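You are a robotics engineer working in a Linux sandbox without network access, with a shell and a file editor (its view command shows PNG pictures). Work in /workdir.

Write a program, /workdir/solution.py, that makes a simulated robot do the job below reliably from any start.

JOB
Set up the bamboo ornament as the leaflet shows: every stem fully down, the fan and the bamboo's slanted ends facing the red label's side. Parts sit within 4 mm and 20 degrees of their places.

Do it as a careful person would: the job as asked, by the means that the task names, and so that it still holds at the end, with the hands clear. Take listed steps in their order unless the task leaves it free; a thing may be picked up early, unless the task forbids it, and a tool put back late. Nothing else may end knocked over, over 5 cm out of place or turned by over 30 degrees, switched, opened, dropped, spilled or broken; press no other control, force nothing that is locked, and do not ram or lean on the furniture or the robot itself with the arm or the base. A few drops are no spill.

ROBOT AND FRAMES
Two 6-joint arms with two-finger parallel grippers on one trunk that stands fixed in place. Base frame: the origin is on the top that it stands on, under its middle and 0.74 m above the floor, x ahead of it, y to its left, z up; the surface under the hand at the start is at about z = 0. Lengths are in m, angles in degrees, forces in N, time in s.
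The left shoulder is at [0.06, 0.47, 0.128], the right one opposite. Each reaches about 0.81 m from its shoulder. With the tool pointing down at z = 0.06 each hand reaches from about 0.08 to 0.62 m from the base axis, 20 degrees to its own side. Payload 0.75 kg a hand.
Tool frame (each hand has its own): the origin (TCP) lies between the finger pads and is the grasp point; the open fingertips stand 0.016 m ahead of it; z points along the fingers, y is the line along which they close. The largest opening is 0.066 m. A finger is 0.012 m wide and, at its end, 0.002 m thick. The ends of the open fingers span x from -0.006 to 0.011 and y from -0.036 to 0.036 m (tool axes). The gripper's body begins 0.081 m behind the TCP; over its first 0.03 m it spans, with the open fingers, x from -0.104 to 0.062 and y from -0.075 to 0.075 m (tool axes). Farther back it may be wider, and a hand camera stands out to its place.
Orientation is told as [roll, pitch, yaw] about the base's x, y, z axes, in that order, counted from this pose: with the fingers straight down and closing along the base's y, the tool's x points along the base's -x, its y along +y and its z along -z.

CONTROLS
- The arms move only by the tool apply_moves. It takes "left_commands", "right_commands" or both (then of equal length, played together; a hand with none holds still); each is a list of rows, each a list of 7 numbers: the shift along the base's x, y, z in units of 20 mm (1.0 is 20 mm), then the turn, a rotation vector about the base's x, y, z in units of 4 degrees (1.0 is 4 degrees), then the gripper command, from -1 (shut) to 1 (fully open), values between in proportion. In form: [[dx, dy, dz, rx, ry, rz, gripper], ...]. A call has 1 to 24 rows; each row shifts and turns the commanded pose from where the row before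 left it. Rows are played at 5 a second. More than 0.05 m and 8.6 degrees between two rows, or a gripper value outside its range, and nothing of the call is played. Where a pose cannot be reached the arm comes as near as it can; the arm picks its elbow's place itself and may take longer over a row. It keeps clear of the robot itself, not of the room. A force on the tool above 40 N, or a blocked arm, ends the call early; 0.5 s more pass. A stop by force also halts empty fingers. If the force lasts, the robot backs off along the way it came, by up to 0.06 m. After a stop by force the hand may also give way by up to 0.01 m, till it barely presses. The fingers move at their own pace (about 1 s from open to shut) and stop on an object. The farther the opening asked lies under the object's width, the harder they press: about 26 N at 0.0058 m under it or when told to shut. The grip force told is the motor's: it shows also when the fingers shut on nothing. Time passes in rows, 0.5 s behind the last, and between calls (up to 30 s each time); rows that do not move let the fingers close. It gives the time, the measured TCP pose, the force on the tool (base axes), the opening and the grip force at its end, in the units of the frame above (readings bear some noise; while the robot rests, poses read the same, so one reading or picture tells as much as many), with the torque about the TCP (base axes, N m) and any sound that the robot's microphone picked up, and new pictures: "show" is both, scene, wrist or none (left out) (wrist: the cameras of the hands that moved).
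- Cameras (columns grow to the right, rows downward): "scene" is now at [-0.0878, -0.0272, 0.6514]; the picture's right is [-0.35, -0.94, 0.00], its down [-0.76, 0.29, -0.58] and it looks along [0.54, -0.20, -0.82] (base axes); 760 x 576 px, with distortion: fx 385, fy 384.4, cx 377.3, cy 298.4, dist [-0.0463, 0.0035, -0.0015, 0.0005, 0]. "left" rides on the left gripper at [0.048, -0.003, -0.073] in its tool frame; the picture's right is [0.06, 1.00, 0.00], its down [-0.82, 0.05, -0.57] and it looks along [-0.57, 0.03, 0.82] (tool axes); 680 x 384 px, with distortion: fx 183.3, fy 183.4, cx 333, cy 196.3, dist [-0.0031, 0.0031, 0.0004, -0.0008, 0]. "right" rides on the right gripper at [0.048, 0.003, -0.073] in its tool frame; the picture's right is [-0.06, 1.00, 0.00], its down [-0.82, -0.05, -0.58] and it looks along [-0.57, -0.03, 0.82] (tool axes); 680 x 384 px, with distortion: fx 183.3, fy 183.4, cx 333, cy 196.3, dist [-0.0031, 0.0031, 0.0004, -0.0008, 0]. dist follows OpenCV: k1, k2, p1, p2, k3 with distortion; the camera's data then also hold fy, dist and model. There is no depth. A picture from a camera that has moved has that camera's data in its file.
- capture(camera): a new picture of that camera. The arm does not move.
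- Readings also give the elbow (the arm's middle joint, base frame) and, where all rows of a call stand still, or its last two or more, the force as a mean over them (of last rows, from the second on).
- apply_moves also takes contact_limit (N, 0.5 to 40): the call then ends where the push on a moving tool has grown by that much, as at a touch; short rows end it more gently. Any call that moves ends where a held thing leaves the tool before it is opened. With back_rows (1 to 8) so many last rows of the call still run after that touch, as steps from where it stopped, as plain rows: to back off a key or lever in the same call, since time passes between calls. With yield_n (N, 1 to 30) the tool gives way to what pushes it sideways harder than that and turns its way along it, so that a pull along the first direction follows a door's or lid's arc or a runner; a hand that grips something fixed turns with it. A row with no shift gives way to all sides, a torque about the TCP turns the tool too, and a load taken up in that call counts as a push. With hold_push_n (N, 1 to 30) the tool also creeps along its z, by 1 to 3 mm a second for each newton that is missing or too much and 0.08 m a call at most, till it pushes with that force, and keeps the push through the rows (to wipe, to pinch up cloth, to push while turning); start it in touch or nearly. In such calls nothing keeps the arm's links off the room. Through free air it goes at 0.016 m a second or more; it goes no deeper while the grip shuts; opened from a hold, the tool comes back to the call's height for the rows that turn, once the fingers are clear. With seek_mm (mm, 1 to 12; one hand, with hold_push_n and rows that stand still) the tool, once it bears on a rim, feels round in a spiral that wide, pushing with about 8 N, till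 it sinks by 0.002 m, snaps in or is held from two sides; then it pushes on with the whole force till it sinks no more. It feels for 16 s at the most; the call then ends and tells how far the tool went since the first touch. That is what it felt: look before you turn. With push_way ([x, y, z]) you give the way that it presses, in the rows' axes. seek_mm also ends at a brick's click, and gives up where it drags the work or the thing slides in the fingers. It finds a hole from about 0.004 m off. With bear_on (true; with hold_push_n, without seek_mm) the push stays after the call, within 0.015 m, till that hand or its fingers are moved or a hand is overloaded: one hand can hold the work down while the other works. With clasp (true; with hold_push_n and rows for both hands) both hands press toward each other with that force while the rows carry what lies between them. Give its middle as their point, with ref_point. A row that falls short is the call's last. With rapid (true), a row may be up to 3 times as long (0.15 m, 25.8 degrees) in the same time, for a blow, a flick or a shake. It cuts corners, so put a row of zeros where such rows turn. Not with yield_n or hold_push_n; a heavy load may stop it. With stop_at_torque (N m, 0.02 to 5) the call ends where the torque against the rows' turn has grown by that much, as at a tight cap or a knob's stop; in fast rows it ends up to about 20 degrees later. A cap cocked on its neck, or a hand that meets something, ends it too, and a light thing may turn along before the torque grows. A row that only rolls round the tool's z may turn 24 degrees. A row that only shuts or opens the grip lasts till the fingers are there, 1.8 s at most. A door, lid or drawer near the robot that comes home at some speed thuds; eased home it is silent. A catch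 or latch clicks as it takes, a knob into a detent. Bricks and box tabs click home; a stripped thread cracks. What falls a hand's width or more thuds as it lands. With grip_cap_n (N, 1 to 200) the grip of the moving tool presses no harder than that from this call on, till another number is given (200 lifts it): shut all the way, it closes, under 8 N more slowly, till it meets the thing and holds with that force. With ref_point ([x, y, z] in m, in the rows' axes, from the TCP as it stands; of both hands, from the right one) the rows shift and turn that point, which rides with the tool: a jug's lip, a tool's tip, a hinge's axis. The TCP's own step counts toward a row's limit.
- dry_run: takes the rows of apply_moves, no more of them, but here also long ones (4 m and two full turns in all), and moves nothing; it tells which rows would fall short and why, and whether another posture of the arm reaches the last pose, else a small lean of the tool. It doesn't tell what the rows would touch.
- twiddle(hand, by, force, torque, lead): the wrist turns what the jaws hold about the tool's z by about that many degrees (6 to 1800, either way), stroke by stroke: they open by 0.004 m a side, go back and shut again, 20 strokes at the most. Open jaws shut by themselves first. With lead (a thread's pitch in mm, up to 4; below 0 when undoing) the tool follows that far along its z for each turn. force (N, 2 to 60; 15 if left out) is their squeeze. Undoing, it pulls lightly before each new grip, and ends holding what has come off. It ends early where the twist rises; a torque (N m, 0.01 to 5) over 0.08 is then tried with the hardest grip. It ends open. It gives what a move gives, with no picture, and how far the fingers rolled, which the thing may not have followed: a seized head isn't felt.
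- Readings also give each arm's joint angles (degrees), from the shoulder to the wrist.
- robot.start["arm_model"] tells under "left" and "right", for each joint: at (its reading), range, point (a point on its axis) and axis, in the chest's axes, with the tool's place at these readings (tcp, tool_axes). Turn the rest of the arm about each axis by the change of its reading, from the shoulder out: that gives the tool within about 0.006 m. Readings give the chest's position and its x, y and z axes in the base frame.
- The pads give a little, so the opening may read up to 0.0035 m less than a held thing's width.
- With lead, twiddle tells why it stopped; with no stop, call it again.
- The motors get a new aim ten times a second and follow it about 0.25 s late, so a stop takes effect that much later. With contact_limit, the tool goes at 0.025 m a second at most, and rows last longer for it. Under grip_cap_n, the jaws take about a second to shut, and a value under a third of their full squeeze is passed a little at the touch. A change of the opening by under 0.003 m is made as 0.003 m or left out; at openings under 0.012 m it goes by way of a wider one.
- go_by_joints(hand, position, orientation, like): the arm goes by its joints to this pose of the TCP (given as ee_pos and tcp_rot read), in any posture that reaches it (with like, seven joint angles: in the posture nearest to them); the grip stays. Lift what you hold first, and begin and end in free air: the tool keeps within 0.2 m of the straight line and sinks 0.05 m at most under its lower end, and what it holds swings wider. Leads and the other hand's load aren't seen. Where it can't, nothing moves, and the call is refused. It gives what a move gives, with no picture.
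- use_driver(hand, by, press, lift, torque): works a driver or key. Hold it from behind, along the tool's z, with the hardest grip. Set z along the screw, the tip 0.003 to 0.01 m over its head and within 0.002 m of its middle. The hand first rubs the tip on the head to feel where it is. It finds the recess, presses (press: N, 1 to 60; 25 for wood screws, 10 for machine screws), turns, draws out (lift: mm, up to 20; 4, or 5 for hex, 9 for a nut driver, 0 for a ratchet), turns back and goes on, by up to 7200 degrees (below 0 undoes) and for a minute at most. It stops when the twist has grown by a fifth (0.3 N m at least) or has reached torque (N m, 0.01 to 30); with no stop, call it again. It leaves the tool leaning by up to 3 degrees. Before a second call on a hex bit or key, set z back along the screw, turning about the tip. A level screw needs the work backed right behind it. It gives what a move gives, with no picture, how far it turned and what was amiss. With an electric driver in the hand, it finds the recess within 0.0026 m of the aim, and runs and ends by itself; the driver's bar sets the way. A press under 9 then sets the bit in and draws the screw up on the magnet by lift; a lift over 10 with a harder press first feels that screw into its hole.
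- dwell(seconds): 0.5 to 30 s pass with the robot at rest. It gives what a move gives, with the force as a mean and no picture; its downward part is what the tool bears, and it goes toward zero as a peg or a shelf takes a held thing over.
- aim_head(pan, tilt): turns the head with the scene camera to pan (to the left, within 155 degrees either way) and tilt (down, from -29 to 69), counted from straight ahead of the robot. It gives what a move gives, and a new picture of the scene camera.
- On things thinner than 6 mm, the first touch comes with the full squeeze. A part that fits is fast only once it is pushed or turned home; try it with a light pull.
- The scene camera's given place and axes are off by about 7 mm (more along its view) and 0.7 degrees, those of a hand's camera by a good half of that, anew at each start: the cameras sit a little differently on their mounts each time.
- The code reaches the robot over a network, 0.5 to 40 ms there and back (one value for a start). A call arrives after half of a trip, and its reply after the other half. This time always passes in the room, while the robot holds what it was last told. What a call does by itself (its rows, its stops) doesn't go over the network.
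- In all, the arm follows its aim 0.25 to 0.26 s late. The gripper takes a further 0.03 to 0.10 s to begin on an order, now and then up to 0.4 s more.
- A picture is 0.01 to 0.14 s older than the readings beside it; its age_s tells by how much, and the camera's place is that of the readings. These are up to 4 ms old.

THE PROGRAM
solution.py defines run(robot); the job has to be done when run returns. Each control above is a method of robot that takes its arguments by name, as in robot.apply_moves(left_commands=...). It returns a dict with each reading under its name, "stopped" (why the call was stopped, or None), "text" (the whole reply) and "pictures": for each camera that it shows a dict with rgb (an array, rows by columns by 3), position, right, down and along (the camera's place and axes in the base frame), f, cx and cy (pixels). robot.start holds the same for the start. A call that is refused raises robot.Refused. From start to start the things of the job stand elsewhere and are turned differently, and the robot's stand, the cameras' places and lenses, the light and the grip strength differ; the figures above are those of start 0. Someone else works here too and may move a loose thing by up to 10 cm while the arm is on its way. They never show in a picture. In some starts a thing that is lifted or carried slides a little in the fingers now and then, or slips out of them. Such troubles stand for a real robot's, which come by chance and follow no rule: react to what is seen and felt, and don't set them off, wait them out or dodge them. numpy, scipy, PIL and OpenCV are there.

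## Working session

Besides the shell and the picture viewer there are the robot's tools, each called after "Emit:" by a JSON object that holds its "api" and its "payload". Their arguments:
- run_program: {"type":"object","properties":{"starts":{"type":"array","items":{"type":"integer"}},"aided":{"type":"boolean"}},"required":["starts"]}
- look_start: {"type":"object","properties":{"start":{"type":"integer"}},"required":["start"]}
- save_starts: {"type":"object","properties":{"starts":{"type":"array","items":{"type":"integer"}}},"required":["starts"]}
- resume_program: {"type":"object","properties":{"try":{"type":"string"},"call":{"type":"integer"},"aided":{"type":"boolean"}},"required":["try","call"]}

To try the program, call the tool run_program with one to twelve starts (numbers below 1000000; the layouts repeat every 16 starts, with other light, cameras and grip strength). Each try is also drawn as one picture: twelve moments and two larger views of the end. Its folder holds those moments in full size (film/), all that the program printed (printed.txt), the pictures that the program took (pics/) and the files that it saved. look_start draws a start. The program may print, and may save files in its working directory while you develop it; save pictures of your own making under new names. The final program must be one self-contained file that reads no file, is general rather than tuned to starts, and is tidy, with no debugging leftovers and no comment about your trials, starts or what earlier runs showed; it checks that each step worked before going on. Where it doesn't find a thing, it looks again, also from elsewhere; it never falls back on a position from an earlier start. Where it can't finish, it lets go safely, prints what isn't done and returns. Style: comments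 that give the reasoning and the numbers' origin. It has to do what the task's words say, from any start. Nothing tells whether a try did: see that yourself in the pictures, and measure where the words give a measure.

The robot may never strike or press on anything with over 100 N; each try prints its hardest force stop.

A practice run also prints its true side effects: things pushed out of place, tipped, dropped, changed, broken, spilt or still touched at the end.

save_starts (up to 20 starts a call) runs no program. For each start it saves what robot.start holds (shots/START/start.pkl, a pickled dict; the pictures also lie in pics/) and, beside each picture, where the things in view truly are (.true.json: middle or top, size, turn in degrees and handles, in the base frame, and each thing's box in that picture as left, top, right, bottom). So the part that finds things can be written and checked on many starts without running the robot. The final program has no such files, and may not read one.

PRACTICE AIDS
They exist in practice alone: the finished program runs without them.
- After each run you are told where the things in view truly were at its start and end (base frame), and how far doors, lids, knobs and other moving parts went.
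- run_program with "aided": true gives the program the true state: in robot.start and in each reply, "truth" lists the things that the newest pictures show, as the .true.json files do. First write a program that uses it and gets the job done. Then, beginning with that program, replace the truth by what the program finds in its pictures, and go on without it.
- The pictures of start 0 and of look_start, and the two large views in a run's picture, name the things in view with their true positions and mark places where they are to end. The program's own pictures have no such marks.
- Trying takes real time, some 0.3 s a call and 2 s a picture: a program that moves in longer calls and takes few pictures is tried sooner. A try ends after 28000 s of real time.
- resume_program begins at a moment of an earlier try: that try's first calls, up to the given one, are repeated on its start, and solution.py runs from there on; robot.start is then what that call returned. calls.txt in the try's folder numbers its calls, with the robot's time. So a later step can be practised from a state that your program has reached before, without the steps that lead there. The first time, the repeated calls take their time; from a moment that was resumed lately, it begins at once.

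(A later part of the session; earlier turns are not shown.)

```bash
cd /workdir && cat src/bb_looks.py src/e_view.py src/f_scene.py
```

```text
# ---------------------------------------------------------------- how things look
# Each pixel gets a bit for every colour that it could be. The ranges of hue (degrees), saturation
# and brightness hold about nine in ten pixels of that surface, in light and in shade.
COLOUR_RANGES = [
    ((46, 102), (0.56, 1), (14, 170)),    # bamboo
    ((74, 140), (0.2, 0.64), (8, 160)),   # pine needles, the kale's outer leaves
    ((25, 48), (0.85, 1), (60, 255)),     # the fan
    ((-2, 12), (0.55, 1), (30, 255)),     # berries, the fan's sun, the label
    ((-23, -1), (0.3, 0.95), (40, 255)),  # plum blossom
    ((-80, -22), (0.3, 1), (25, 255)),    # kale
    ((10, 29), (0.33, 0.85), (18, 175)),  # stems
    ((27, 62), (0.22, 0.84), (100, 255)),  # light wood, the bamboos' cut
    ((-120, 240), (0, 0.25), (125, 255)),  # paper, the base's top
    ((5, 45), (0.3, 0.8), (30, 215)),     # the leaflet's brown pictures
    ((-120, 240), (0, 1), (0, 75))]       # holes, deep shade, the robot
GREEN, NEEDLES, GOLD, RED, PINK, PURPLE, BROWN, WOOD, PALE, PRINT, DARK, OPEN = (
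    1 << bit for bit in range(len(COLOUR_RANGES) + 1))  # OPEN: not covered by the own fingers
DARKER, YELLOWER = unit(np.array([(-1, -1, -1), (1.5, 0.7, -1.5)]))  # tints, as directions in RGB
PART_COLOURS = GREEN | NEEDLES | GOLD | RED | PINK | PURPLE


def colour_bits(rgb):
    hsv = cv2.cvtColor(cv2.GaussianBlur(rgb.astype(np.float32), (3, 3), 0.6), cv2.COLOR_RGB2HSV)
    hsv[..., 0] = (hsv[..., 0] + 120) % 360 - 120
    bits = np.zeros(rgb.shape[:2], np.uint16)
    for bit, ranges in enumerate(COLOUR_RANGES):
        bits |= (cv2.inRange(hsv, *zip(*ranges)) > 0).astype(np.uint16) << bit
    return bits


def ring(radius, z, count=24, slope=0.0, start=0.0):
    angle = (np.arange(count) + start) * 2 * np.pi / count
    x, y = radius * np.cos(angle), radius * np.sin(angle)
    return np.c_[x, y, z + slope * y]


class Look:
    """A thing's appearance, given in mm in its own frame.
    Patches are bits of its surface, for finding it: each has a place, an area (as a vector along
    its normal), the colours that speak for it and those that say nothing. They come in numbered
    sections, which all count alike.
    Points around it are such that its main colour has to end before them.
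    Pieces give the outlines that serve to measure it: convex hulls of points or, if they have
    `normals`, closed lines on its surface, with their inside to the left. That inside is known
    by its colours or by a tint against the outside. The real line strays from theirs by `rough`."""

    Piece = namedtuple("Piece", "points rough colours tint normals")

    def __init__(self, colour=0):
        self.colour = colour
        self.points, self.areas, self.around = np.zeros((3, 0, 3), np.float32)
        self.good, self.idle, self.sections = np.zeros((3, 0), np.uint16)
        self.pieces = []

    def add_patches(self, section, points, areas, good, idle=0):
        self.sections = np.append(self.sections, np.full(len(points), section))
        self.points = np.vstack([self.points, MM * points], dtype=np.float32)
        self.areas = np.vstack([self.areas, np.broadcast_to(areas, points.shape)], dtype=np.float32)
        self.good = np.append(self.good, np.full(len(points), good, np.uint16))
        self.idle = np.append(self.idle, np.full(len(points), idle, np.uint16))

    def add_around(self, *points):
        self.around = np.vstack([self.around, *(MM * np.array(p) for p in points)], dtype=np.float32)

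    def add_piece(self, points, rough, colours=0, tint=(0, 0, 0), normals=None):
        colours = np.broadcast_to(colours, len(points)).astype(np.uint16)
        self.pieces.append(self.Piece(MM * points, rough * MM, colours, tint, normals))

    def add_round_patches(self, section, profile, count, good, idle=0, keep=None):
        """Of the surface turned from a profile [(z, radius)], a ring of them every 7 mm or so."""
        for (z0, r0), (z1, r1) in zip(profile, profile[1:]):
            rings = max(1, round(np.hypot(z1 - z0, r1 - r0) / 7))
            for n in range(rings):
                z, r = z0 + (z1 - z0) * (n + 0.5) / rings, r0 + (r1 - r0) * (n + 0.5) / rings
                start = 0.382 * len(self.points) / count  # staggered by the golden angle
                points = ring(max(r - 1, 0), z, count, start=start)
                areas = ring(z1 - z0, r0 - r1, count, start=start)
                kept = keep(points) if keep else slice(None)
                self.add_patches(section, points[kept], areas[kept] * 2 * np.pi * r / count / rings,
                                 good, idle)

    def add_flat_patches(self, section, frame, x, y, step, good, idle=0):
        """Of a rectangle in the x-y plane of a frame (whose position is in mm as well)."""
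        counts = [max(1, round((high - low) / step)) for low, high in (x, y)]
        points = grid(*(np.linspace(low, high, 2 * count + 1)[1::2]
                        for (low, high), count in zip((x, y), counts)), [0])
        area = (x[1] - x[0]) * (y[1] - y[0]) / len(points)
        self.add_patches(section, carry(frame, points), area * frame[:3, 2], good, idle)


# ---------------------------------------------------------------- pictures

class Lens:
    """A hand camera, with its pictures' distortion taken out."""

    def __init__(self, picture):
        self.focal = np.array([picture["f"], picture.get("fy", picture["f"])])
        self.centre = np.array([picture["cx"], picture["cy"]])
        self.size = np.array(picture["rgb"].shape[1::-1])
        matrix = np.diag([*self.focal, 1.0])
        matrix[:2, 2] = self.centre
        self.maps = cv2.initUndistortRectifyMap(matrix, np.array(picture.get("dist", [0.0] * 5)),
                                                None, matrix, tuple(self.size), cv2.CV_32FC1)

    def straightened(self, rgb):
        return cv2.remap(np.ascontiguousarray(rgb), *self.maps, cv2.INTER_CUBIC)

    def pixels(self, points):
        """Of points in camera axes; those behind the camera land far outside the picture."""
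        return points[..., :2] / np.maximum(points[..., 2:], 1e-4) * self.focal + self.centre

    def rays(self, pixels):
        return np.concatenate([(pixels - self.centre) / self.focal, np.ones_like(pixels[..., :1])], -1)

    def open_area(self, camera, opening):
        """The pixels that the hand's own fingers do not cover, with 2 mm to spare."""
        area = np.ones(self.size[::-1], np.uint8)
        area[(self.maps[0] < 2) | (self.maps[0] > self.size[0] - 3)
             | (self.maps[1] < 2) | (self.maps[1] > self.size[1] - 3)] = 0
        for side in (-1, 1):
            corners = np.array([(x * MM, side * (opening / 2 + y * MM), (z + 2.5) * MM)
                                for z, x0, x1, thick in FINGER[:-1] for x in (x0 - 1, x1 + 1)
                                for y in (-1.5, thick + 1.5)])
            finger = self.pixels(carry(inverse(camera), corners))
            # Its carriage, too near the lens to project, fills the picture's lower corner.
            border, root = (side > 0) * self.size[0], finger[finger[:, 1].argmax(), 0]
            carriage = [(border, 0.44 * self.size[1]), (border, self.size[1]), (root, self.size[1])]
            cv2.fillConvexPoly(area, cv2.convexHull(np.vstack([finger, carriage]).astype(np.int32)), 0)
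        return area


def lookup(image, pixels):
    """The image's values at the nearest pixels; what lies outside gets those of its border."""
    columns = np.clip(pixels[..., 0] + 0.5, 0, image.shape[1] - 1).astype(np.intp)
    return image[np.clip(pixels[..., 1] + 0.5, 0, image.shape[0] - 1).astype(np.intp), columns]


def unhidden(eyes, points, solids, balls=None):
    """Whether nothing lies between each eye (..., 3) and each point (n, 3)."""
    toward = eyes[..., None, :] - points
    length = norm(toward)[..., None]
    steps = np.minimum(np.r_[4, 8, 13:60:7, 62:250:12] * MM, length - 25 * MM)
    probes = points[:, None] + steps[..., None] * (toward / length)[..., None, :]
    return gaps(probes, 0.0, solids, balls).min(-1) > 0


class View:
    """A picture of a hand camera, with the arm's reading at that time."""

    def __init__(self, arm, reply):
        self.arm, self.lens, self.reading = arm, arm.lens, arm.reading
        self.rgb = self.lens.straightened(reply["pictures"][arm.side]["rgb"])
        self.opening, self.screen = arm.width, arm.other.screen()
        self.bits = colour_bits(self.rgb) | OPEN
        self.bits *= self.lens.open_area(arm.camera, self.opening)
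        self.place()

    def place(self):
        """Works out the camera's pose with the arm's errors as they are known by now."""
        self.camera = self.arm.true_tool(*self.reading, self.arm.errors) @ self.arm.camera

    @property
    def eye(self):
        return self.camera[:3, 3]

    def pixels(self, points):
        return self.lens.pixels((points - self.eye) @ self.camera[:3, :3])

    def covers(self, points):
        return lookup(self.bits, self.pixels(points)) > 0

    def sees(self, points, solids):
        return unhidden(self.eye, points, solids, self.screen)

    def without(self, parts):
        """This view with these parts blanked out, so that their colours speak for nothing else."""
        rest = copy(self)
        rest.bits = self.bits.copy()
        for part in parts:
            for piece in part.kind.look.pieces:
                points = carry(inverse(self.camera) @ part.frame, piece.points)
                points = points[points[:, 2] > 20 * MM]
                if len(points) > 2:
                    hull = cv2.convexHull(self.lens.pixels(points).round().astype(np.int32))
                    spare = (2 * MM + 2 * piece.rough) * self.lens.focal[0] / points[:, 2].mean() + 1
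                    cv2.fillConvexPoly(rest.bits, hull, 0)
                    cv2.polylines(rest.bits, [hull], True, 0, int(2 * spare))
        return rest

    def edges_of(self, things):
        """A picture that is 1 along the smooth outlines of these things (look, frame)."""
        image = np.zeros(self.bits.shape, np.uint8)
        for look, frame in things:
            for piece in look.pieces:
                points = carry(inverse(self.camera) @ frame, piece.points)
                if piece.rough < MM and points[:, 2].min() > 20 * MM:
                    hull = cv2.convexHull((8 * self.lens.pixels(points)).round().astype(np.int32))
                    cv2.polylines(image, [hull], True, 1, 2, shift=3)
        return image

    def on_level(self, pixels, z):
        """Where the rays through these pixels meet a level plane."""
        rays = self.lens.rays(pixels) @ self.camera[:3, :3].T
        return self.eye + rays * (z - self.eye[2]) / np.minimum(rays[..., 2:], -1e-3)


# ---------------------------------------------------------------- the base's holes

def dark_spots(rgb):
    """The outlines (32 pixels each, to a fraction) of dark ellipses on a bright ground."""
    grey = rgb.astype(np.float32).mean(2)
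    ground = cv2.morphologyEx(grey, cv2.MORPH_CLOSE, np.ones((51, 51), np.uint8))
    dark = ((grey < 0.62 * ground) & (ground > 110)).astype(np.uint8)
    angle = np.linspace(0, 2 * np.pi, 32, endpoint=False)
    circle, across = np.c_[np.cos(angle), np.sin(angle)], np.arange(-2, 3.01, 0.25)
    spots = []
    for contour in cv2.findContours(dark, cv2.RETR_LIST, cv2.CHAIN_APPROX_NONE)[0]:
        if len(contour) < 7:
            continue
        middle, sizes, slant = cv2.fitEllipse(contour)
        half = np.array(sizes) / 2
        if not (0.6 < half[0] and half[1] < min(45, half[0] / 0.3)
                and 0.8 < cv2.contourArea(contour) / (np.pi * half.prod()) < 1.15
                and lookup(dark, np.array(middle))):
            continue
        axes = turn(Z, slant * DEG)[:2, :2]
        rim, outward = circle * half @ axes.T + middle, unit(circle / half @ axes.T)
        line = rim[:, None] + outward[:, None] * across[:, None]
        rise = np.diff(map_coordinates(grey, line[..., ::-1].transpose(2, 0, 1), order=1), axis=1)
        weight = np.maximum(rise, 0) ** 2 + 1e-9
        spots.append(rim + outward * (weight @ (across[1:] - 0.125) / weight.sum(1))[:, None])
    return spots


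def find_holes(view):
    """Looks for the base's pattern of holes in one view. Gives the numbers of the holes found
    and the pixels of their middles, or None. The camera's pose may be some degrees off."""
    spots = []
    for outline in dark_spots(view.rgb):
        rim = view.on_level(outline, BASE_TOP * MM)[:, :2]
        if norm(rim - view.eye[:2]).max() < 0.7:
            fit = np.linalg.lstsq(np.c_[2 * rim, np.ones(len(rim))], (rim ** 2).sum(1), rcond=None)[0]
            radii = norm(rim - fit[:2])
            if 4 * MM < radii.mean() < 19 * MM and radii.std() < 0.17 * radii.mean():
                spots.append((*fit[:2], radii.mean()))
    if len(spots) < 5:
        return None
    spots = np.array(spots)
    seen, model = spots[:, :2] @ [1, 1j], HOLES @ [1, 1j]
    alike = np.abs(np.log(spots[:, 2, None] / HOLE_RADII)) < 0.38
    # Any two spots taken for any two holes fix a turn, a scale and a shift; the best one wins.
    i, k = np.nonzero(alike)
    a, b = np.triu_indices(len(i), 1)
    usable = np.abs(model[k[a]] - model[k[b]]) > 50 * MM
    a, b = a[usable], b[usable]
    factor = (seen[i[a]] - seen[i[b]]) / (model[k[a]] - model[k[b]])
    usable = np.abs(np.abs(factor) - 1) < 0.25
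    if not usable.any():
        return None
    a, factor = a[usable], factor[usable]
    guess = seen[i[a], None] + factor[:, None] * (model - model[k[a], None])
    apart = np.where(alike, np.abs(guess[:, None] - seen[:, None]), 1)
    best = apart[np.minimum(apart.min(1), 9 * MM).sum(1).argmin()]
    holes = np.flatnonzero(best.min(0) < 7 * MM)
    if len(holes) < 6:
        return None
    middles = spots[best.argmin(0)[holes], :2]
    return holes, view.pixels(np.c_[middles, np.full(len(holes), BASE_TOP * MM)])


def level_pose(x, y, yaw):
    return along(X, x) @ along(Y, y) @ turn(Z, yaw)


def base_from_holes(view, holes, pixels):
    """(x, y, yaw) of the base as one view has it."""
    seen, model = view.on_level(pixels, BASE_TOP * MM)[:, :2] @ [1, 1j], HOLES[holes] @ [1, 1j]
    yaw = np.angle(np.vdot(model - model.mean(), seen - seen.mean()))
    middle = seen.mean() - np.exp(1j * yaw) * model.mean()
    return np.array([middle.real, middle.imag, yaw])


def calibrate(arms, sightings):
    """Fits both arms' errors and the base's place to views of its holes: [(view, holes, pixels)].
    Gives the base's pose and how badly each view fits (about 1 is usual)."""
    count = len(Arm.ERROR_SIZES)
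    sizes = np.r_[Arm.ERROR_SIZES, Arm.ERROR_SIZES, 0.05, 0.05, 0.5]
    start = np.r_[arms[0].errors, arms[1].errors, base_from_holes(*sightings[-1])]
    # Besides the pixels' own noise, each view may be off as a whole by what the model leaves out.
    whiteners = []
    for view, _, pixels in sightings:
        points = carry(inverse(view.camera), view.on_level(pixels, BASE_TOP * MM))
        nudges = twist(np.diag([0.4 * MM] * 3 + [0.12 * DEG] * 3))
        effects = (view.lens.pixels(carry(nudges, points)) - pixels).reshape(6, -1)
        spread = effects.T @ effects + 0.15 ** 2 * np.eye(pixels.size)
        whiteners.append(np.linalg.inv(np.linalg.cholesky(spread)))

    def misfits(x):
        mouths = carry(level_pose(*x[-3:]), HOLE_MOUTHS)
        result = [None] * len(sightings)
        for arm, errors in zip(arms, (x[:count], x[count:-3])):
            own = [n for n, sighting in enumerate(sightings) if sighting[0].arm is arm]
            if own:
                joints, tools = map(np.array, zip(*(sightings[n][0].reading for n in own)))
                cameras = arm.true_tool(joints, tools, errors) @ arm.mount @ twist(errors[9:])
                for n, seen in zip(own, arm.lens.pixels(carry(inverse(cameras), mouths))):
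                    _, holes, pixels = sightings[n]
                    result[n] = whiteners[n] @ (seen[holes] - pixels).ravel()
        return result

    def residuals(x):
        return np.concatenate(misfits(x) + [x[:-3] / sizes[:-3]])

    x = least_squares(residuals, start, x_scale=sizes, loss="soft_l1", f_scale=2, max_nfev=40).x
    arms[0].errors, arms[1].errors = x[:count], x[count:-3]
    return level_pose(*x[-3:]), np.array([np.sqrt(np.mean(m ** 2)) for m in misfits(x)])


# ---------------------------------------------------------------- what stands on the table

class Part:
    def __init__(self, kind, frame=None):
        self.kind = kind
        self.place = frame  # its frame, unless it is held; while it is lost, its last known one
        self.lost = frame is None
        self.holder = None  # the Arm that has it; then `grip` is its frame in the tool's
        self.grip = None

    @property
    def frame(self):
        return self.holder.tool @ self.grip if self.holder else self.place

    def put(self, frame):
        self.place, self.lost = trued(frame), False
        if self.holder:
            self.grip = inverse(self.holder.tool) @ self.place

    def pass_to(self, arm):
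        """Notes that this arm now has it, or none."""
        frame = self.frame
        if self.holder:
            self.holder.load = None
        self.holder = arm
        if arm:
            arm.load = self
        self.put(frame)

    def balls_in(self, frame):
        balls = self.kind.balls()
        return np.c_[carry(frame, balls[:, :3]), balls[:, 3]]

    def point(self, height):
        """A point of its axis, so many mm over its foot."""
        return self.frame[:3, 3] + np.multiply.outer(np.multiply(height, MM), self.frame[:3, 2])

    @property
    def upright(self):
        return self.frame[2, 2] > 0.94


# The fingertips may come close to the table for a thing that lies there: it counts as lower then.
TABLE, LOW_TABLE = (Solid(ORIGIN, (-1000, 1500), (-1500, 1500), (-200, top)) for top in (0, -5))
# The robot's own mast and arm bases, and the neighbouring work place with its leads, boxes and
# chart, which is simply kept out of. It starts 0.15 m to the robot's left at the nearest.
FIXED = [cylinder(ORIGIN, 58, (0, 60)), cylinder(shift([-0.01, 0, 0]), 45, (0, 300)),
         Solid(ORIGIN, (-160, 20), (-70, 70), (300, 750))]
for _shoulder in SHOULDERS.values():
    FIXED += [cylinder(shift(_shoulder * [1, 1, 0]), 112, (0, 22)),
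              cylinder(shift(_shoulder * [1, 1, 0]), 72, (0, 160))]
NEIGHBOUR = [Solid(ORIGIN, (150, 410), (185, 900), (0, 16)),
             Solid(ORIGIN, (390, 800), (150, 900), (0, 105)),
             Solid(ORIGIN, (500, 800), (270, 900), (0, 330))]
# Till the table has been looked over, all of it counts as covered with things as high as a
# sprig in its stand, its middle as high as the tall bamboo, and its far side as the leaflet.
UNSEEN = [Solid(ORIGIN, (-50, 800), (-750, 200), (0, 135)),
          Solid(ORIGIN, (120, 800), (-300, 200), (0, 195)),
          Solid(ORIGIN, (470, 800), (-550, 150), (0, 270))]


class Scene:
    def __init__(self):
        self.rng = np.random.default_rng(0)
        self.base = None      # its pose
        self.leaflet = None   # its pose
        self.stands = {}      # a solid for each of STANDS
        self.parts = [Part(kind) for kind in ORDER]
        self.unseen = UNSEEN  # where there may be things not yet found
        self.sought = []      # the parts that the last search did not find

    @property
    def unsure(self):
        """Whether a part has gone missing and has not been looked for since."""
        return any(part.lost and part not in self.sought for part in self.parts)

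    def mind_the_lost(self):
        """Keeps the arms above wherever a lost part may be: within 0.2 m of its last place, since
        things are moved by 0.1 m and may roll on, or anywhere if it was never seen."""
        self.sought = [part for part in self.parts if part.lost]
        self.unseen = UNSEEN[-1:] if self.leaflet is None else []
        for part in self.sought:
            height = (0, part.kind.length + STAND_FLOOR)
            self.unseen.append(Solid(ORIGIN, (-50, 800), (-750, 200), height) if part.place is None
                               else cylinder(shift(part.place[:3, 3] * [1, 1, 0]), 200, height))

    def standing(self, without=None):
        """The parts whose places are known and that no hand holds."""
        return [part for part in self.parts if not (part is without or part.lost or part.holder)]

    def things(self, without=None, base=True):
        """The solids of all that has been found, which may hide something or be in the way."""
        found = list(self.stands.values())
        if base and self.base is not None:
            found.append(Solid(self.base, (-BASE_HALF, BASE_HALF), (-BASE_HALF, BASE_HALF), (0, RIM_TOP)))
        if self.leaflet is not None:
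            found += leaflet_solids(self.leaflet)
        return found + [solid for part in self.standing(without) for solid in part.kind.solids(part.frame)]

    def looks(self, without=None):
        return [(BASE_LOOK, self.base)] + [(part.kind.look, part.frame) for part in self.standing(without)]

    def obstacles(self, without=None, table=TABLE):
        return self.things(without) + FIXED + NEIGHBOUR + self.unseen + [table]

    def seat(self, hole):
        """The frame of a part that stands fully down in a hole."""
        return self.base @ shift([*HOLES[hole], HOLE_FLOOR * MM])

    def hole_of(self, part):
        """The number of the base's hole that a part stands in, or None."""
        if part.lost or part.holder or not part.upright:
            return None
        foot = carry(inverse(self.base), part.point([0]))[0]
        apart = norm(HOLES - foot[:2])
        return apart.argmin() if apart.min() < 7 * MM and foot[2] < (BASE_TOP - 5) * MM else None

    def part_in(self, hole):
        return next((part for part in self.parts if self.hole_of(part) == hole), None)

    def move_base(self, frame):
        for part in self.parts:
            if self.hole_of(part) is not None:
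                part.put(frame @ inverse(self.base) @ part.frame)
        self.base = frame

    def done(self, hole):
        """Whether the hole's part is in it, within the job's 4 mm and 20 degrees less a reserve
        for the error in measuring."""
        part = self.part_in(hole)
        if part is None or part.kind is not ORDER[hole]:
            return False
        turned = wrapped((heading(part.frame) - heading(self.base)) * part.kind.faces)
        return part.frame[2, 3] < (HOLE_FLOOR + 3.5) * MM and abs(turned) <= 14 * DEG * part.kind.faces


def leaflet_solids(frame):
    return [Solid(frame @ turn(X, -LEAFLET_LEAN), (-LEAFLET_HALF, LEAFLET_HALF), (0, 40),
                  (0, LEAFLET_SLOPE)),
            Solid(frame, (-LEAFLET_HALF, LEAFLET_HALF), (60, 195), (0, 110))]
```

```bash
cd /workdir && cat src/g_find.py
```

```text
# ---------------------------------------------------------------- finding things by their colours

def bits_at(view, frames, points):
    """The view's colour bits (poses, points) where it shows these points of a thing."""
    seen_from = (inverse(view.camera) @ frames).astype(np.float32)
    x, y, z = (seen_from[:, i, :3] @ points.T + seen_from[:, i, 3:] for i in range(3))
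    z = np.maximum(z, np.float32(1e-3))
    (fx, fy), (cx, cy), (width, height) = (
        v.tolist() for v in (view.lens.focal, view.lens.centre + 0.5, view.lens.size))
    return view.bits.ravel()[np.clip(y / z * fy + cy, 0, height - 1).astype(np.int32) * width
                             + np.clip(x / z * fx + cx, 0, width - 1).astype(np.int32)]


def agreement(look, frames, views, shown=None):
    """How well the views' colours bear out a thing at each of these poses: near 1 if each of its
    sections is seen in its colours, 0 if nothing is known, below 0 if they speak against it.
    Near views count most. `shown` may tell for each view which patches nothing else hides."""
    count, points = len(look.points), np.vstack([look.points, look.around])
    right, wrong = np.zeros((2, len(frames), count), np.float32)
    filled, empty = np.zeros((2, len(frames), len(look.around)), np.float32)
    for n, view in enumerate(views):
        bits = bits_at(view, frames, points)
        bits, around = bits[:, :count], bits[:, count:]
        eyes = carry(inverse(frames), view.eye[None])[:, 0].astype(np.float32)
        distance = norm(eyes - look.points.mean(0))[:, None]
        trust = np.minimum(1, 0.22 / distance) ** 2
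        facing = np.maximum(eyes @ look.areas.T - (look.points * look.areas).sum(1), 0) * (trust / distance)
        if shown is not None:
            facing *= shown[n]
        hit = bits & look.good > 0
        right += facing * hit
        wrong += facing * ((bits > 0) & ~hit & (bits & look.idle == 0))
        filled += trust * (around & look.colour > 0)
        empty += trust * ((around > 0) & (around & look.colour == 0))
    shares = (look.sections[:, None] == np.unique(look.sections)).astype(np.float32)
    shares /= norm(look.areas) @ shares
    right, wrong = right @ shares, wrong @ shares
    score = ((right - wrong) / (right + wrong + 0.04)).mean(1)
    if len(look.around):
        # A point beside the thing may lie before or behind it in most views, but not in all.
        score -= 0.7 * np.clip((filled - 2 * empty) / (filled + empty + 0.1), 0, 1).mean(1)
    return score


class Guess:
    """What is expected of a pose before looking: a frame, and by how much (one sigma) it may be
    shifted along and turned about the axes of a pivot."""

    def __init__(self, frame, pivot, millimetres, degrees):
        self.frame, self.pivot = frame, pivot
        self.spread = np.r_[np.broadcast_to(millimetres, 3) * MM, np.broadcast_to(degrees, 3) * DEG]

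    def frames(self, steps):
        """The poses that lie so many sigmas off."""
        return trued(self.pivot @ twist(steps * self.spread) @ inverse(self.pivot) @ self.frame)


def level_guess(frame, millimetres, degrees):
    return Guess(frame, frame, (millimetres, millimetres, 0), (0, 0, degrees))


def evolve(score, crowd, vary, rounds=12, size=150):
    """The best of a crowd that is thinned out and varied again and again, ever less."""
    scores = score(crowd)
    for scale, kept in zip(np.geomspace(1, 0.06, rounds), np.geomspace(size / 5, 4, rounds)):
        best = np.argsort(-scores)[:int(kept)]
        young = vary(crowd[np.resize(best, size)], scale)
        crowd, scores = np.concatenate([crowd[best], young]), np.r_[scores[best], score(young)]
    return crowd[scores.argmax()]


def search_near(look, guess, views, rng, solids):
    """The pose near a guess that the colours bear out best, as steps of that guess."""
    shown = [view.sees(carry(guess.frame, look.points), solids) for view in views]

    def score(steps):
        return agreement(look, guess.frames(steps), views, shown) - 0.004 * (steps ** 2).sum(1)

    def vary(steps, scale):
        return steps + scale * rng.normal(0, 0.8, steps.shape) * (rng.random(steps.shape) < 0.6)

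    return evolve(score, rng.normal(0, 1, (400, 6)) * np.linspace(0, 1.3, 400)[:, None], vary)


def search_level(look, views, places, yaws, rng):
    """The best pose on the table for a thing at or near one of the places (x, y), and its score."""
    def score(poses):
        return agreement(look, level_pose(*poses.T), views)

    def vary(poses, scale):
        return poses + scale * rng.normal(0, [10 * MM, 10 * MM, 8 * DEG], poses.shape)

    best = evolve(score, np.c_[places, yaws], vary)
    return level_pose(*best), score(best[None])[0]


# The space over the table in which parts are looked for, a point every centimetre.
SPACE = (grid(np.arange(-40, 680, 10), np.arange(-660, 260, 10), np.r_[8:160:12]) * MM).astype(np.float32)


def likely_places(colour, views, others):
    """Points of SPACE, 2 cm apart, that most views show in this colour, the likeliest first."""
    right, wrong, hits = np.zeros((3, len(SPACE)), np.float32)
    for view in views:
        # Widened, as a thin thing would fall between the points.
        wide = cv2.dilate(view.bits & colour, np.ones((5, 5), np.uint8)) | view.bits & OPEN
        wide[[0, -1]] = wide[:, [0, -1]] = 0
        bits = lookup(wide, view.pixels(SPACE))
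        hit, trust = bits & colour > 0, np.minimum(1, 0.22 / norm(SPACE - view.eye)) ** 2
        right, wrong, hits = right + trust * hit, wrong + trust * (bits == OPEN), hits + hit
    support = (right - 0.6 * wrong) / (right + wrong + 0.6) * (hits > 1)
    best = np.argsort(-support)[:8000]
    points = SPACE[best[support[best] > 0.1]]
    points, places = points[gaps(points, 0.0, others) > 5 * MM], []
    while len(points) and len(places) < 400:
        places.append(points[0])
        points = points[norm(points - points[0]) > 18 * MM]
    return np.array(places).reshape(-1, 3)


def search_part(kind, views, places, others, base, rng):
    """The likeliest pose of a part whose colour is at one of the places, and its score."""
    hull = np.vstack([piece.points[::3] for piece in kind.look.pieces])
    core = along(Z, np.linspace(36, kind.length - 10, 6) * MM)[:, :3, 3]

    def rest(frames):
        """How far each is over what it could rest on (a top, a hole's floor), in mm."""
        lowest = carry(frames, hull)[..., 2].min(1) / MM
        on_base = np.abs(carry(inverse(base), frames[:, :3, 3])[:, :2]).max(1) < BASE_HALF * MM
        upright = frames[:, 2, 2] > 0.94
        return lowest - np.where(on_base, np.where(upright, HOLE_FLOOR, RIM_TOP), upright * STAND_FLOOR / 2)

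    def score(frames):
        # It may also lean on something, so being off the ground costs only so much.
        adrift = np.maximum(np.minimum(rest(frames), 25), -rest(frames))
        overlap = np.maximum(4 * MM - gaps(carry(frames, core), 0.0, others).min(1), 0) / MM
        return agreement(kind.look, frames, views) - 0.015 * np.maximum(adrift - 3, 0) - 0.05 * overlap

    def vary(frames, scale):
        # About the heart or about the foot, as either may be known better than the other.
        pivots = along(Z, rng.choice([0, kind.heart], len(frames)) * MM)
        steps = rng.normal(0, [5 * MM] * 2 + [8 * MM] + [10 * DEG] * 2 + [50 * DEG], (len(frames), 6))
        return frames @ pivots @ twist(scale * steps * (rng.random(steps.shape) < 0.5)) @ inverse(pivots)

    # It stands, or else it lies on its side, stands on its head, or leans on something.
    found = []
    for tilts, count in ((0,), 600), ((45, 80, 85, 90, 180), 1200):
        hearts = places[(rng.random(count) ** 2 * len(places)).astype(int)] + rng.normal(0, 4 * MM, (count, 3))
        frames = (shift(hearts) @ turn(Z, rng.uniform(0, 2 * np.pi, count))
                  @ turn(X, rng.choice(tilts, count) * DEG)
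                  @ turn(Z, rng.uniform(0, 2 * np.pi, count)) @ along(Z, -kind.heart * MM))
        frames[::2, 2, 3] -= rest(frames[::2]) * MM
        found.append(evolve(score, frames, vary, rounds=13))
    return found, score(np.array(found))


# ---------------------------------------------------------------- measuring things by their outlines

def outline(look, frame, view):
    """Points on a thing's outlines in a view, with a row for each: its place in the thing's
    frame, the outward direction in the picture, and its piece's roughness, colours and tint."""
    seen_from = inverse(view.camera) @ frame
    eye, rows, polygons = inverse(seen_from)[:3, 3], [np.zeros((0, 11))], []
    for piece in look.pieces:
        points = carry(seen_from, piece.points)
        pixels, shown = view.lens.pixels(points), points[:, 2] > 8 * MM
        if piece.normals is not None:
            shown &= (unit(eye - piece.points) * piece.normals).sum(1) > 0.12
            second = np.flatnonzero(shown & np.roll(shown, -1))
            first = (second + 1) % len(points)
        else:
            first = np.flatnonzero(shown)
            if len(first) > 2:
                first = first[cv2.convexHull(pixels[first].astype(np.float32), returnPoints=False)[:, 0]]
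            second = np.roll(first, -1)
        if len(first) < 3:
            continue
        sides = pixels[second] - pixels[first]
        outward = unit(sides)[:, ::-1] * [1, -1]
        # A point every 2.5 pixels, as the middle of the piece is seen; 90 points at the most.
        pixel = norm(points.mean(0)) / view.lens.focal[0]
        ends = np.r_[0, np.cumsum(np.minimum(
            norm(sides), norm(piece.points[second] - piece.points[first]) / pixel))]
        count = int(np.clip(ends[-1] / 2.5, 4, 90))
        at = np.interp((np.arange(count) + 0.5) * ends[-1] / count, ends, np.arange(len(ends)))
        side, share = at.astype(int), at[:, None] % 1
        hull = len(polygons) if piece.normals is None else -1
        rows.append(np.c_[piece.points[first[side]] * (1 - share) + piece.points[second[side]] * share,
                          outward[side], piece.colours[first[side]] & piece.colours[second[side]],
                          np.tile([piece.rough, *piece.tint, hull], (count, 1))])
        if hull >= 0:
            polygons.append((pixels[first], outward, piece.rough / pixel))
    rows = np.vstack(rows)
    pixels = view.lens.pixels(carry(seen_from, rows[:, :3]))
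    keep = lookup(view.bits, pixels) > 0
    for n, (corners, outward, rough) in enumerate(polygons):
        inside = (pixels @ outward.T - (corners * outward).sum(1)).max(1) < 0.5 + rough
        keep &= ~inside | (rows[:, 10] == n) | (rows[:, 10] < 0)
    rows = rows[keep]
    return rows[:, :3], rows[:, 3:5], rows[:, 6], rows[:, 5].astype(np.uint16), rows[:, 7:10]


ACROSS = np.arange(-15, 15.1, 0.5)  # pixels across an outline at which its edge is looked for


def edge_profiles(view, line, outward, colours, tint):
    """Along the line through each point of an outline: how sharply the picture changes, and how
    much that looks like the edge of this thing. Its colours help but are not a must, since a
    glossy skin mirrors its surroundings where it is seen at a slant."""
    sideways = (0.7 * outward[:, None, ::-1] * [1, -1]).astype(np.float32)
    rgb = sum(cv2.remap(view.rgb, line + n * sideways, None, cv2.INTER_LINEAR).astype(np.float32)
              for n in (-1, 0, 1)) / 3
    bits = lookup(view.bits, line)
    step = np.roll(rgb, 2, 1) - np.roll(rgb, -2, 1)
    change = np.where(colours[:, None], norm(step), np.maximum((step * tint[:, None]).sum(2), 0))
    own = bits & colours[:, None] > 0
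    inside = sum(np.roll(own, n, 1) * 1.0 for n in (2, 3, 5)) / 3
    outside = sum(np.roll(own, -n, 1) * 1.0 for n in (3, 4, 6)) / 3
    contrast = change / (40 + np.minimum(np.roll(rgb, 3, 1), np.roll(rgb, -3, 1)).mean(2))
    likeness = np.tanh(1.5 * contrast) * np.where(colours[:, None], (0.3 + 0.8 * inside) * (1 - 0.75 * outside), 1)
    likeness *= ((change >= np.roll(change, 1, 1)) & (change > np.roll(change, -1, 1))
                 & (np.roll(bits, 2, 1) > 0) & (np.roll(bits, -2, 1) > 0) & (np.abs(ACROSS) < 12.5))
    return change, likeness


Fit = namedtuple("Fit", "frame steps doubt count merit")
# Merit tells how well an outline lies on edges: over 0.6 for a true fit, mostly under 0.45 for a false one.
FOUND, SURE = 0.5, 0.6


class Fitter:
    """Fits a thing's outline to the edges in some views, near a guess. Solids may hide it.
    Edges that `known` things (look, frame) account for count for little: the rim of a hole is
    easily taken for the foot that hangs before it. Each view as a whole may be off by `wobble`."""

    Edges = namedtuple("Edges", "slopes magnify noise change likeness")

    def __init__(self, look, guess, views, solids, known=(), wobble=0.5 * MM):
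        self.look, self.guess, self.views, self.solids, self.wobble = look, guess, views, solids, wobble
        self.explained = [view.edges_of(known) for view in views]

    def edges(self, steps):
        """A row for each outline point that shows at a pose. Its slopes tell how far it moves
        outward, in pixels, with each of the steps and with each view's wobble."""
        frames = self.guess.frames(steps + np.vstack([np.zeros(6), 0.01 * np.eye(6)]))
        blocks = []
        for n, view in enumerate(self.views):
            traits = outline(self.look, frames[0], view)
            free = view.sees(carry(frames[0], traits[0]), self.solids) if len(traits[0]) else []
            if not np.any(free):
                continue
            points, outward, rough, colours, tint = (trait[free] for trait in traits)
            places = carry(frames, points)
            pixels = view.pixels(places)
            magnify = norm(view.pixels(places[0] + MM * unit(np.cross(
                places[0] - view.eye, outward[:, ::-1] * [1, -1] @ view.camera[:3, :2].T))) - pixels[0]) / MM
            slopes = np.zeros((len(points), 6 + 2 * len(self.views)))
            slopes[:, :6] = ((pixels[1:] - pixels[0]) * outward).sum(2).T / 0.01
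            slopes[:, 6 + 2 * n:8 + 2 * n] = outward * self.wobble * magnify[:, None]
            line = (pixels[0][:, None] + outward[:, None] * ACROSS[:, None]).astype(np.float32)
            change, likeness = edge_profiles(view, line, outward, colours, tint)
            blocks.append((slopes, magnify, np.hypot(0.35, rough * magnify), change,
                           likeness * (1 - 0.85 * lookup(self.explained[n], line))))
        return self.Edges(*map(np.concatenate, zip(*blocks))) if blocks else None

    @staticmethod
    def rewards(edges, width):
        """What each point gains by lying at each place on its line, if it may be off by `width`."""
        near = np.zeros(edges.likeness.shape)
        for n in range(-9, 10):
            near = np.maximum(near, np.roll(edges.likeness, n, 1) * np.exp(-0.5 * (n / 2 / width[:, None]) ** 2))
        return np.log1p(near / 0.25)

    def leap(self, steps, rng):
        """The best pose within the lines' reach, as far as the outline moves in proportion."""
        edges = self.edges(steps)
        if edges is None:
            return steps
        table = self.rewards(edges, np.hypot(edges.noise + 0.4, self.wobble * edges.magnify))
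        slopes, starts = edges.slopes[:, :6], np.arange(len(table)) * len(ACROSS)

        def score(crowd):
            at = np.clip(2 * ((crowd - steps) @ slopes.T - ACROSS[0]) + 0.5, 0, len(ACROSS) - 1).astype(np.intp)
            return table.ravel()[starts + at].sum(1) / 3 - 0.5 * (crowd ** 2).sum(1)

        def vary(crowd, scale):
            # By about as many pixels in every direction, unless the guess is narrower than that.
            spread = np.linalg.inv(np.eye(6) + slopes.T @ slopes / len(slopes) / (2.5 * scale) ** 2)
            return crowd + rng.normal(0, 1, crowd.shape) * rng.random((len(crowd), 1)) @ np.linalg.cholesky(spread).T

        return evolve(score, vary(np.tile(steps, (1500, 1)), 3), vary, size=300)

    def refine(self, steps=np.zeros(6), slack=1.2 * MM):
        """The fit nearest to a pose, which may be off by `slack`."""
        state = np.r_[steps, np.zeros(2 * len(self.views))]
        for reach in np.geomspace(slack, 0.3 * MM, 3):
            edges = self.edges(state[:6])
            if edges is None:
                return Fit(self.guess.frames(state[:6]), state[:6], np.eye(6), 0, 0)
            rows, expected = np.arange(len(edges.noise)), edges.slopes[:, 6:] @ state[6:]
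            width = np.hypot(edges.noise + 0.4, reach * edges.magnify)
            peak = (edges.likeness * np.exp(-0.5 * ((ACROSS - expected[:, None]) / width[:, None]) ** 2)).argmax(1)
            before, top, after = (edges.change[rows, np.clip(peak + n, 0, len(ACROSS) - 1)] for n in (-1, 0, 1))
            found = ACROSS[peak] + 0.25 * np.clip((after - before) / (2 * top - before - after + 1e-6), -1, 1)
            slopes, offsets = edges.slopes / edges.noise[:, None], (found - expected) / edges.noise
            move, likeness = np.zeros(len(state)), edges.likeness[rows, peak]
            for tolerance in (width / edges.noise, (width / edges.noise + 1.5) / 2, 1.5):
                left = offsets - slopes @ move
                # Neighbouring points err alike, so each counts for a third only.
                weight = np.minimum(1, 2 * likeness) / (1 + (left / tolerance) ** 2) ** 1.5 / 3
                normal = slopes.T * weight @ slopes + np.eye(len(state))
                move = np.linalg.solve(normal, slopes.T @ (weight * offsets) - state)
            state = state + move
        reward = np.log1p(likeness * np.exp(-0.5 * (left / 1.5) ** 2) / 0.25).mean()
        return Fit(self.guess.frames(state[:6]), state[:6], np.linalg.inv(normal)[:6, :6], len(rows),
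                   reward - 0.006 * state @ state)

    def locate(self, rng, by_colour=False):
        """The best fit anywhere near the guess. A loose guess is first narrowed down by colour."""
        starts = [np.zeros(6)]
        if by_colour:
            starts.append(search_near(self.look, self.guess, self.views, rng, self.solids))
        best = max((self.refine(self.leap(steps, rng)) for steps in starts), key=lambda fit: fit.merit)
        for _ in range(2):
            best = max(best, self.refine(self.leap(best.steps, rng)), key=lambda fit: fit.merit)
        return best


def part_guess(kind, frame, millimetres, degrees, turning):
    return Guess(frame, frame @ along(Z, kind.heart * MM), millimetres,
                 (degrees, degrees, turning if kind.faces else 0))


def best_views(views, points, count):
    """Those that have most of the points in the picture, and are nearest."""
    worth = np.array([view.covers(points).mean() / norm(view.eye - points.mean(0)) for view in views])
    return [views[n] for n in np.argsort(-worth)[:count] if worth[n] > 0]


def axis_points(kind, frame):
    return carry(frame, along(Z, np.linspace(25, kind.length, 5) * MM)[:, :3, 3])


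def fit_standing(kind, frame, views, scene, others):
    """Fits a part near a frame. Few views leave its lean unsure, so standing plumb on the table
    or in a hole is tried as well, and taken unless it fits clearly worse."""
    views = best_views(views, axis_points(kind, frame), 5)
    fit = Fitter(kind.look, part_guess(kind, frame, 5, 7, 30), views, others).locate(scene.rng, by_colour=True)
    if fit.frame[2, 2] > 0.9:
        heart = carry(fit.frame, kind.heart * MM * Z[None])[0]
        floor = min((0, STAND_FLOOR, HOLE_FLOOR), key=lambda z: abs(z - fit.frame[2, 3] / MM))
        plumb = level_pose(*heart[:2], heading(fit.frame)) @ along(Z, floor * MM)
        other = Fitter(kind.look, part_guess(kind, plumb, (3, 3, 2), 1, 15), views, others).locate(scene.rng)
        if other.merit > fit.merit - 0.04:
            return other
    return fit


def find_part(part, views, scene):
    """Looks for a part where it last was, then anywhere among the things found so far. A candidate
    found by colour has to be borne out by its outline. Gives the best Fit, or None."""
    kind, others = part.kind, scene.things()
    fits = [] if part.place is None else [fit_standing(kind, part.place, views, scene, others)]
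    rest = [view.without(scene.standing()) for view in views]
    places = likely_places(kind.colour, rest, others + FIXED)
    for _ in range(4):
        if not len(places) or any(fit.merit > 0.8 * kind.plain and fit.count > 40 for fit in fits):
            break
        near = norm(places - places[0]) < 0.13
        frames, scores = search_part(kind, rest, places[near][:30], others + FIXED, scene.base, scene.rng)
        for frame, score in zip(frames, scores):
            if score > max(0.1, scores.max() - 0.15):
                fits.append(fit_standing(kind, frame, views, scene, others))
        places = places[~near]
    return max((fit for fit in fits if fit.count > 40), key=lambda fit: fit.merit, default=None)


def find_block(look, views, middle, reach, scene, solids):
    """Looks for the base or a stand within reach of a point. Gives a Fit."""
    rng = scene.rng
    frame, _ = search_level(look, views, middle[:2] + rng.uniform(-reach, reach, (2500, 2)),
                            rng.uniform(-np.pi, np.pi, 2500), rng)
    views = best_views(views, carry(frame, look.points[::5]), 5)
    return Fitter(look, level_guess(frame, 5, 5), views, solids).locate(rng)


def find_stands(views, scene):
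    """Looks for a stand under each upright part that is in none yet."""
    for part in scene.standing():
        foot = part.point([0]) * [1, 1, 0]
        if part.upright and gaps(foot, 0.0, scene.things(part))[0] > 0:
            fits = {half: find_block(look, views, foot[0], 60 * MM, scene, scene.things())
                    for half, look in STANDS.items()}
            (x, y), fit = max(fits.items(), key=lambda item: item[1].merit)
            stand = Solid(fit.frame, (-x, x), (-y, y), (0, STAND_TOP))
            if fit.merit > FOUND and stand.distance(foot + 10 * MM * Z)[0] < -5 * MM:
                scene.stands[x, y] = stand


def find_leaflet(views, scene):
    """It leans at the table's far side and faces the robot."""
    rng = scene.rng
    frame, score = search_level(LEAFLET_LOOK, views, rng.uniform([0.3, -0.5], [0.65, 0.2], (3000, 2)),
                                rng.uniform(-130, -50, 3000) * DEG, rng)
    return frame if score > 0.3 else None


def borne_out(fit):
    return fit.merit > FOUND and fit.count > 30


def belied(fit):
    return fit.merit < 0.42 and fit.count > 50


def absent(part, fit, views, scene):
    """Whether both a fit near its place and the colours there speak against a part."""
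    look, solids = part.kind.look, scene.things(part)
    shown = [view.sees(carry(part.frame, look.points), solids) for view in views]
    return fit.merit < FOUND and fit.count > 40 and agreement(look, part.frame[None], views, shown)[0] < 0.1


def track_base(views, scene):
    """Follows the base if it has been nudged or moved, and then corrects each view's camera by
    it, so that what is measured in them is true to the base's holes."""
    hiding = scene.things(base=False) + [solid for part in scene.parts if part.holder
                                         for solid in part.kind.solids(part.frame)]
    fit = Fitter(BASE_LOOK, level_guess(scene.base, 2, 1), views, hiding).refine(slack=4 * MM)
    if fit.count > 60 and fit.merit < 0.75:  # the base's outline is plainer than any part's
        other = find_block(BASE_LOOK, views, scene.base[:3, 3], 0.13, scene, hiding)
        if borne_out(other) and other.merit > fit.merit + 0.15:
            fit = other
    if borne_out(fit):
        scene.move_base(fit.frame)
    for view in views:
        seen = Fitter(BASE_LOOK, Guess(scene.base, view.camera, 0.8, 0.25), [view], hiding, wobble=0).refine()
        if borne_out(seen):
            view.camera = scene.base @ inverse(seen.frame) @ view.camera
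    return borne_out(fit)


def grip_guess(part, scale):
    """A held part may have slid along the pads, and swung about the line between them."""
    tool, axis = part.holder.tool, part.frame[:3, 2]
    across = unit(np.cross(tool[:3, 1], axis))
    pivot = pose(np.c_[across, np.cross(axis, across), axis],
                 part.point((tool[:3, 3] - part.point(0)) @ axis / MM))
    return Guess(part.frame, pivot, scale * np.array([2.5, 1.5, 3]),
                 scale * np.array([2, 4, 6 if part.kind.faces else 0]))
```

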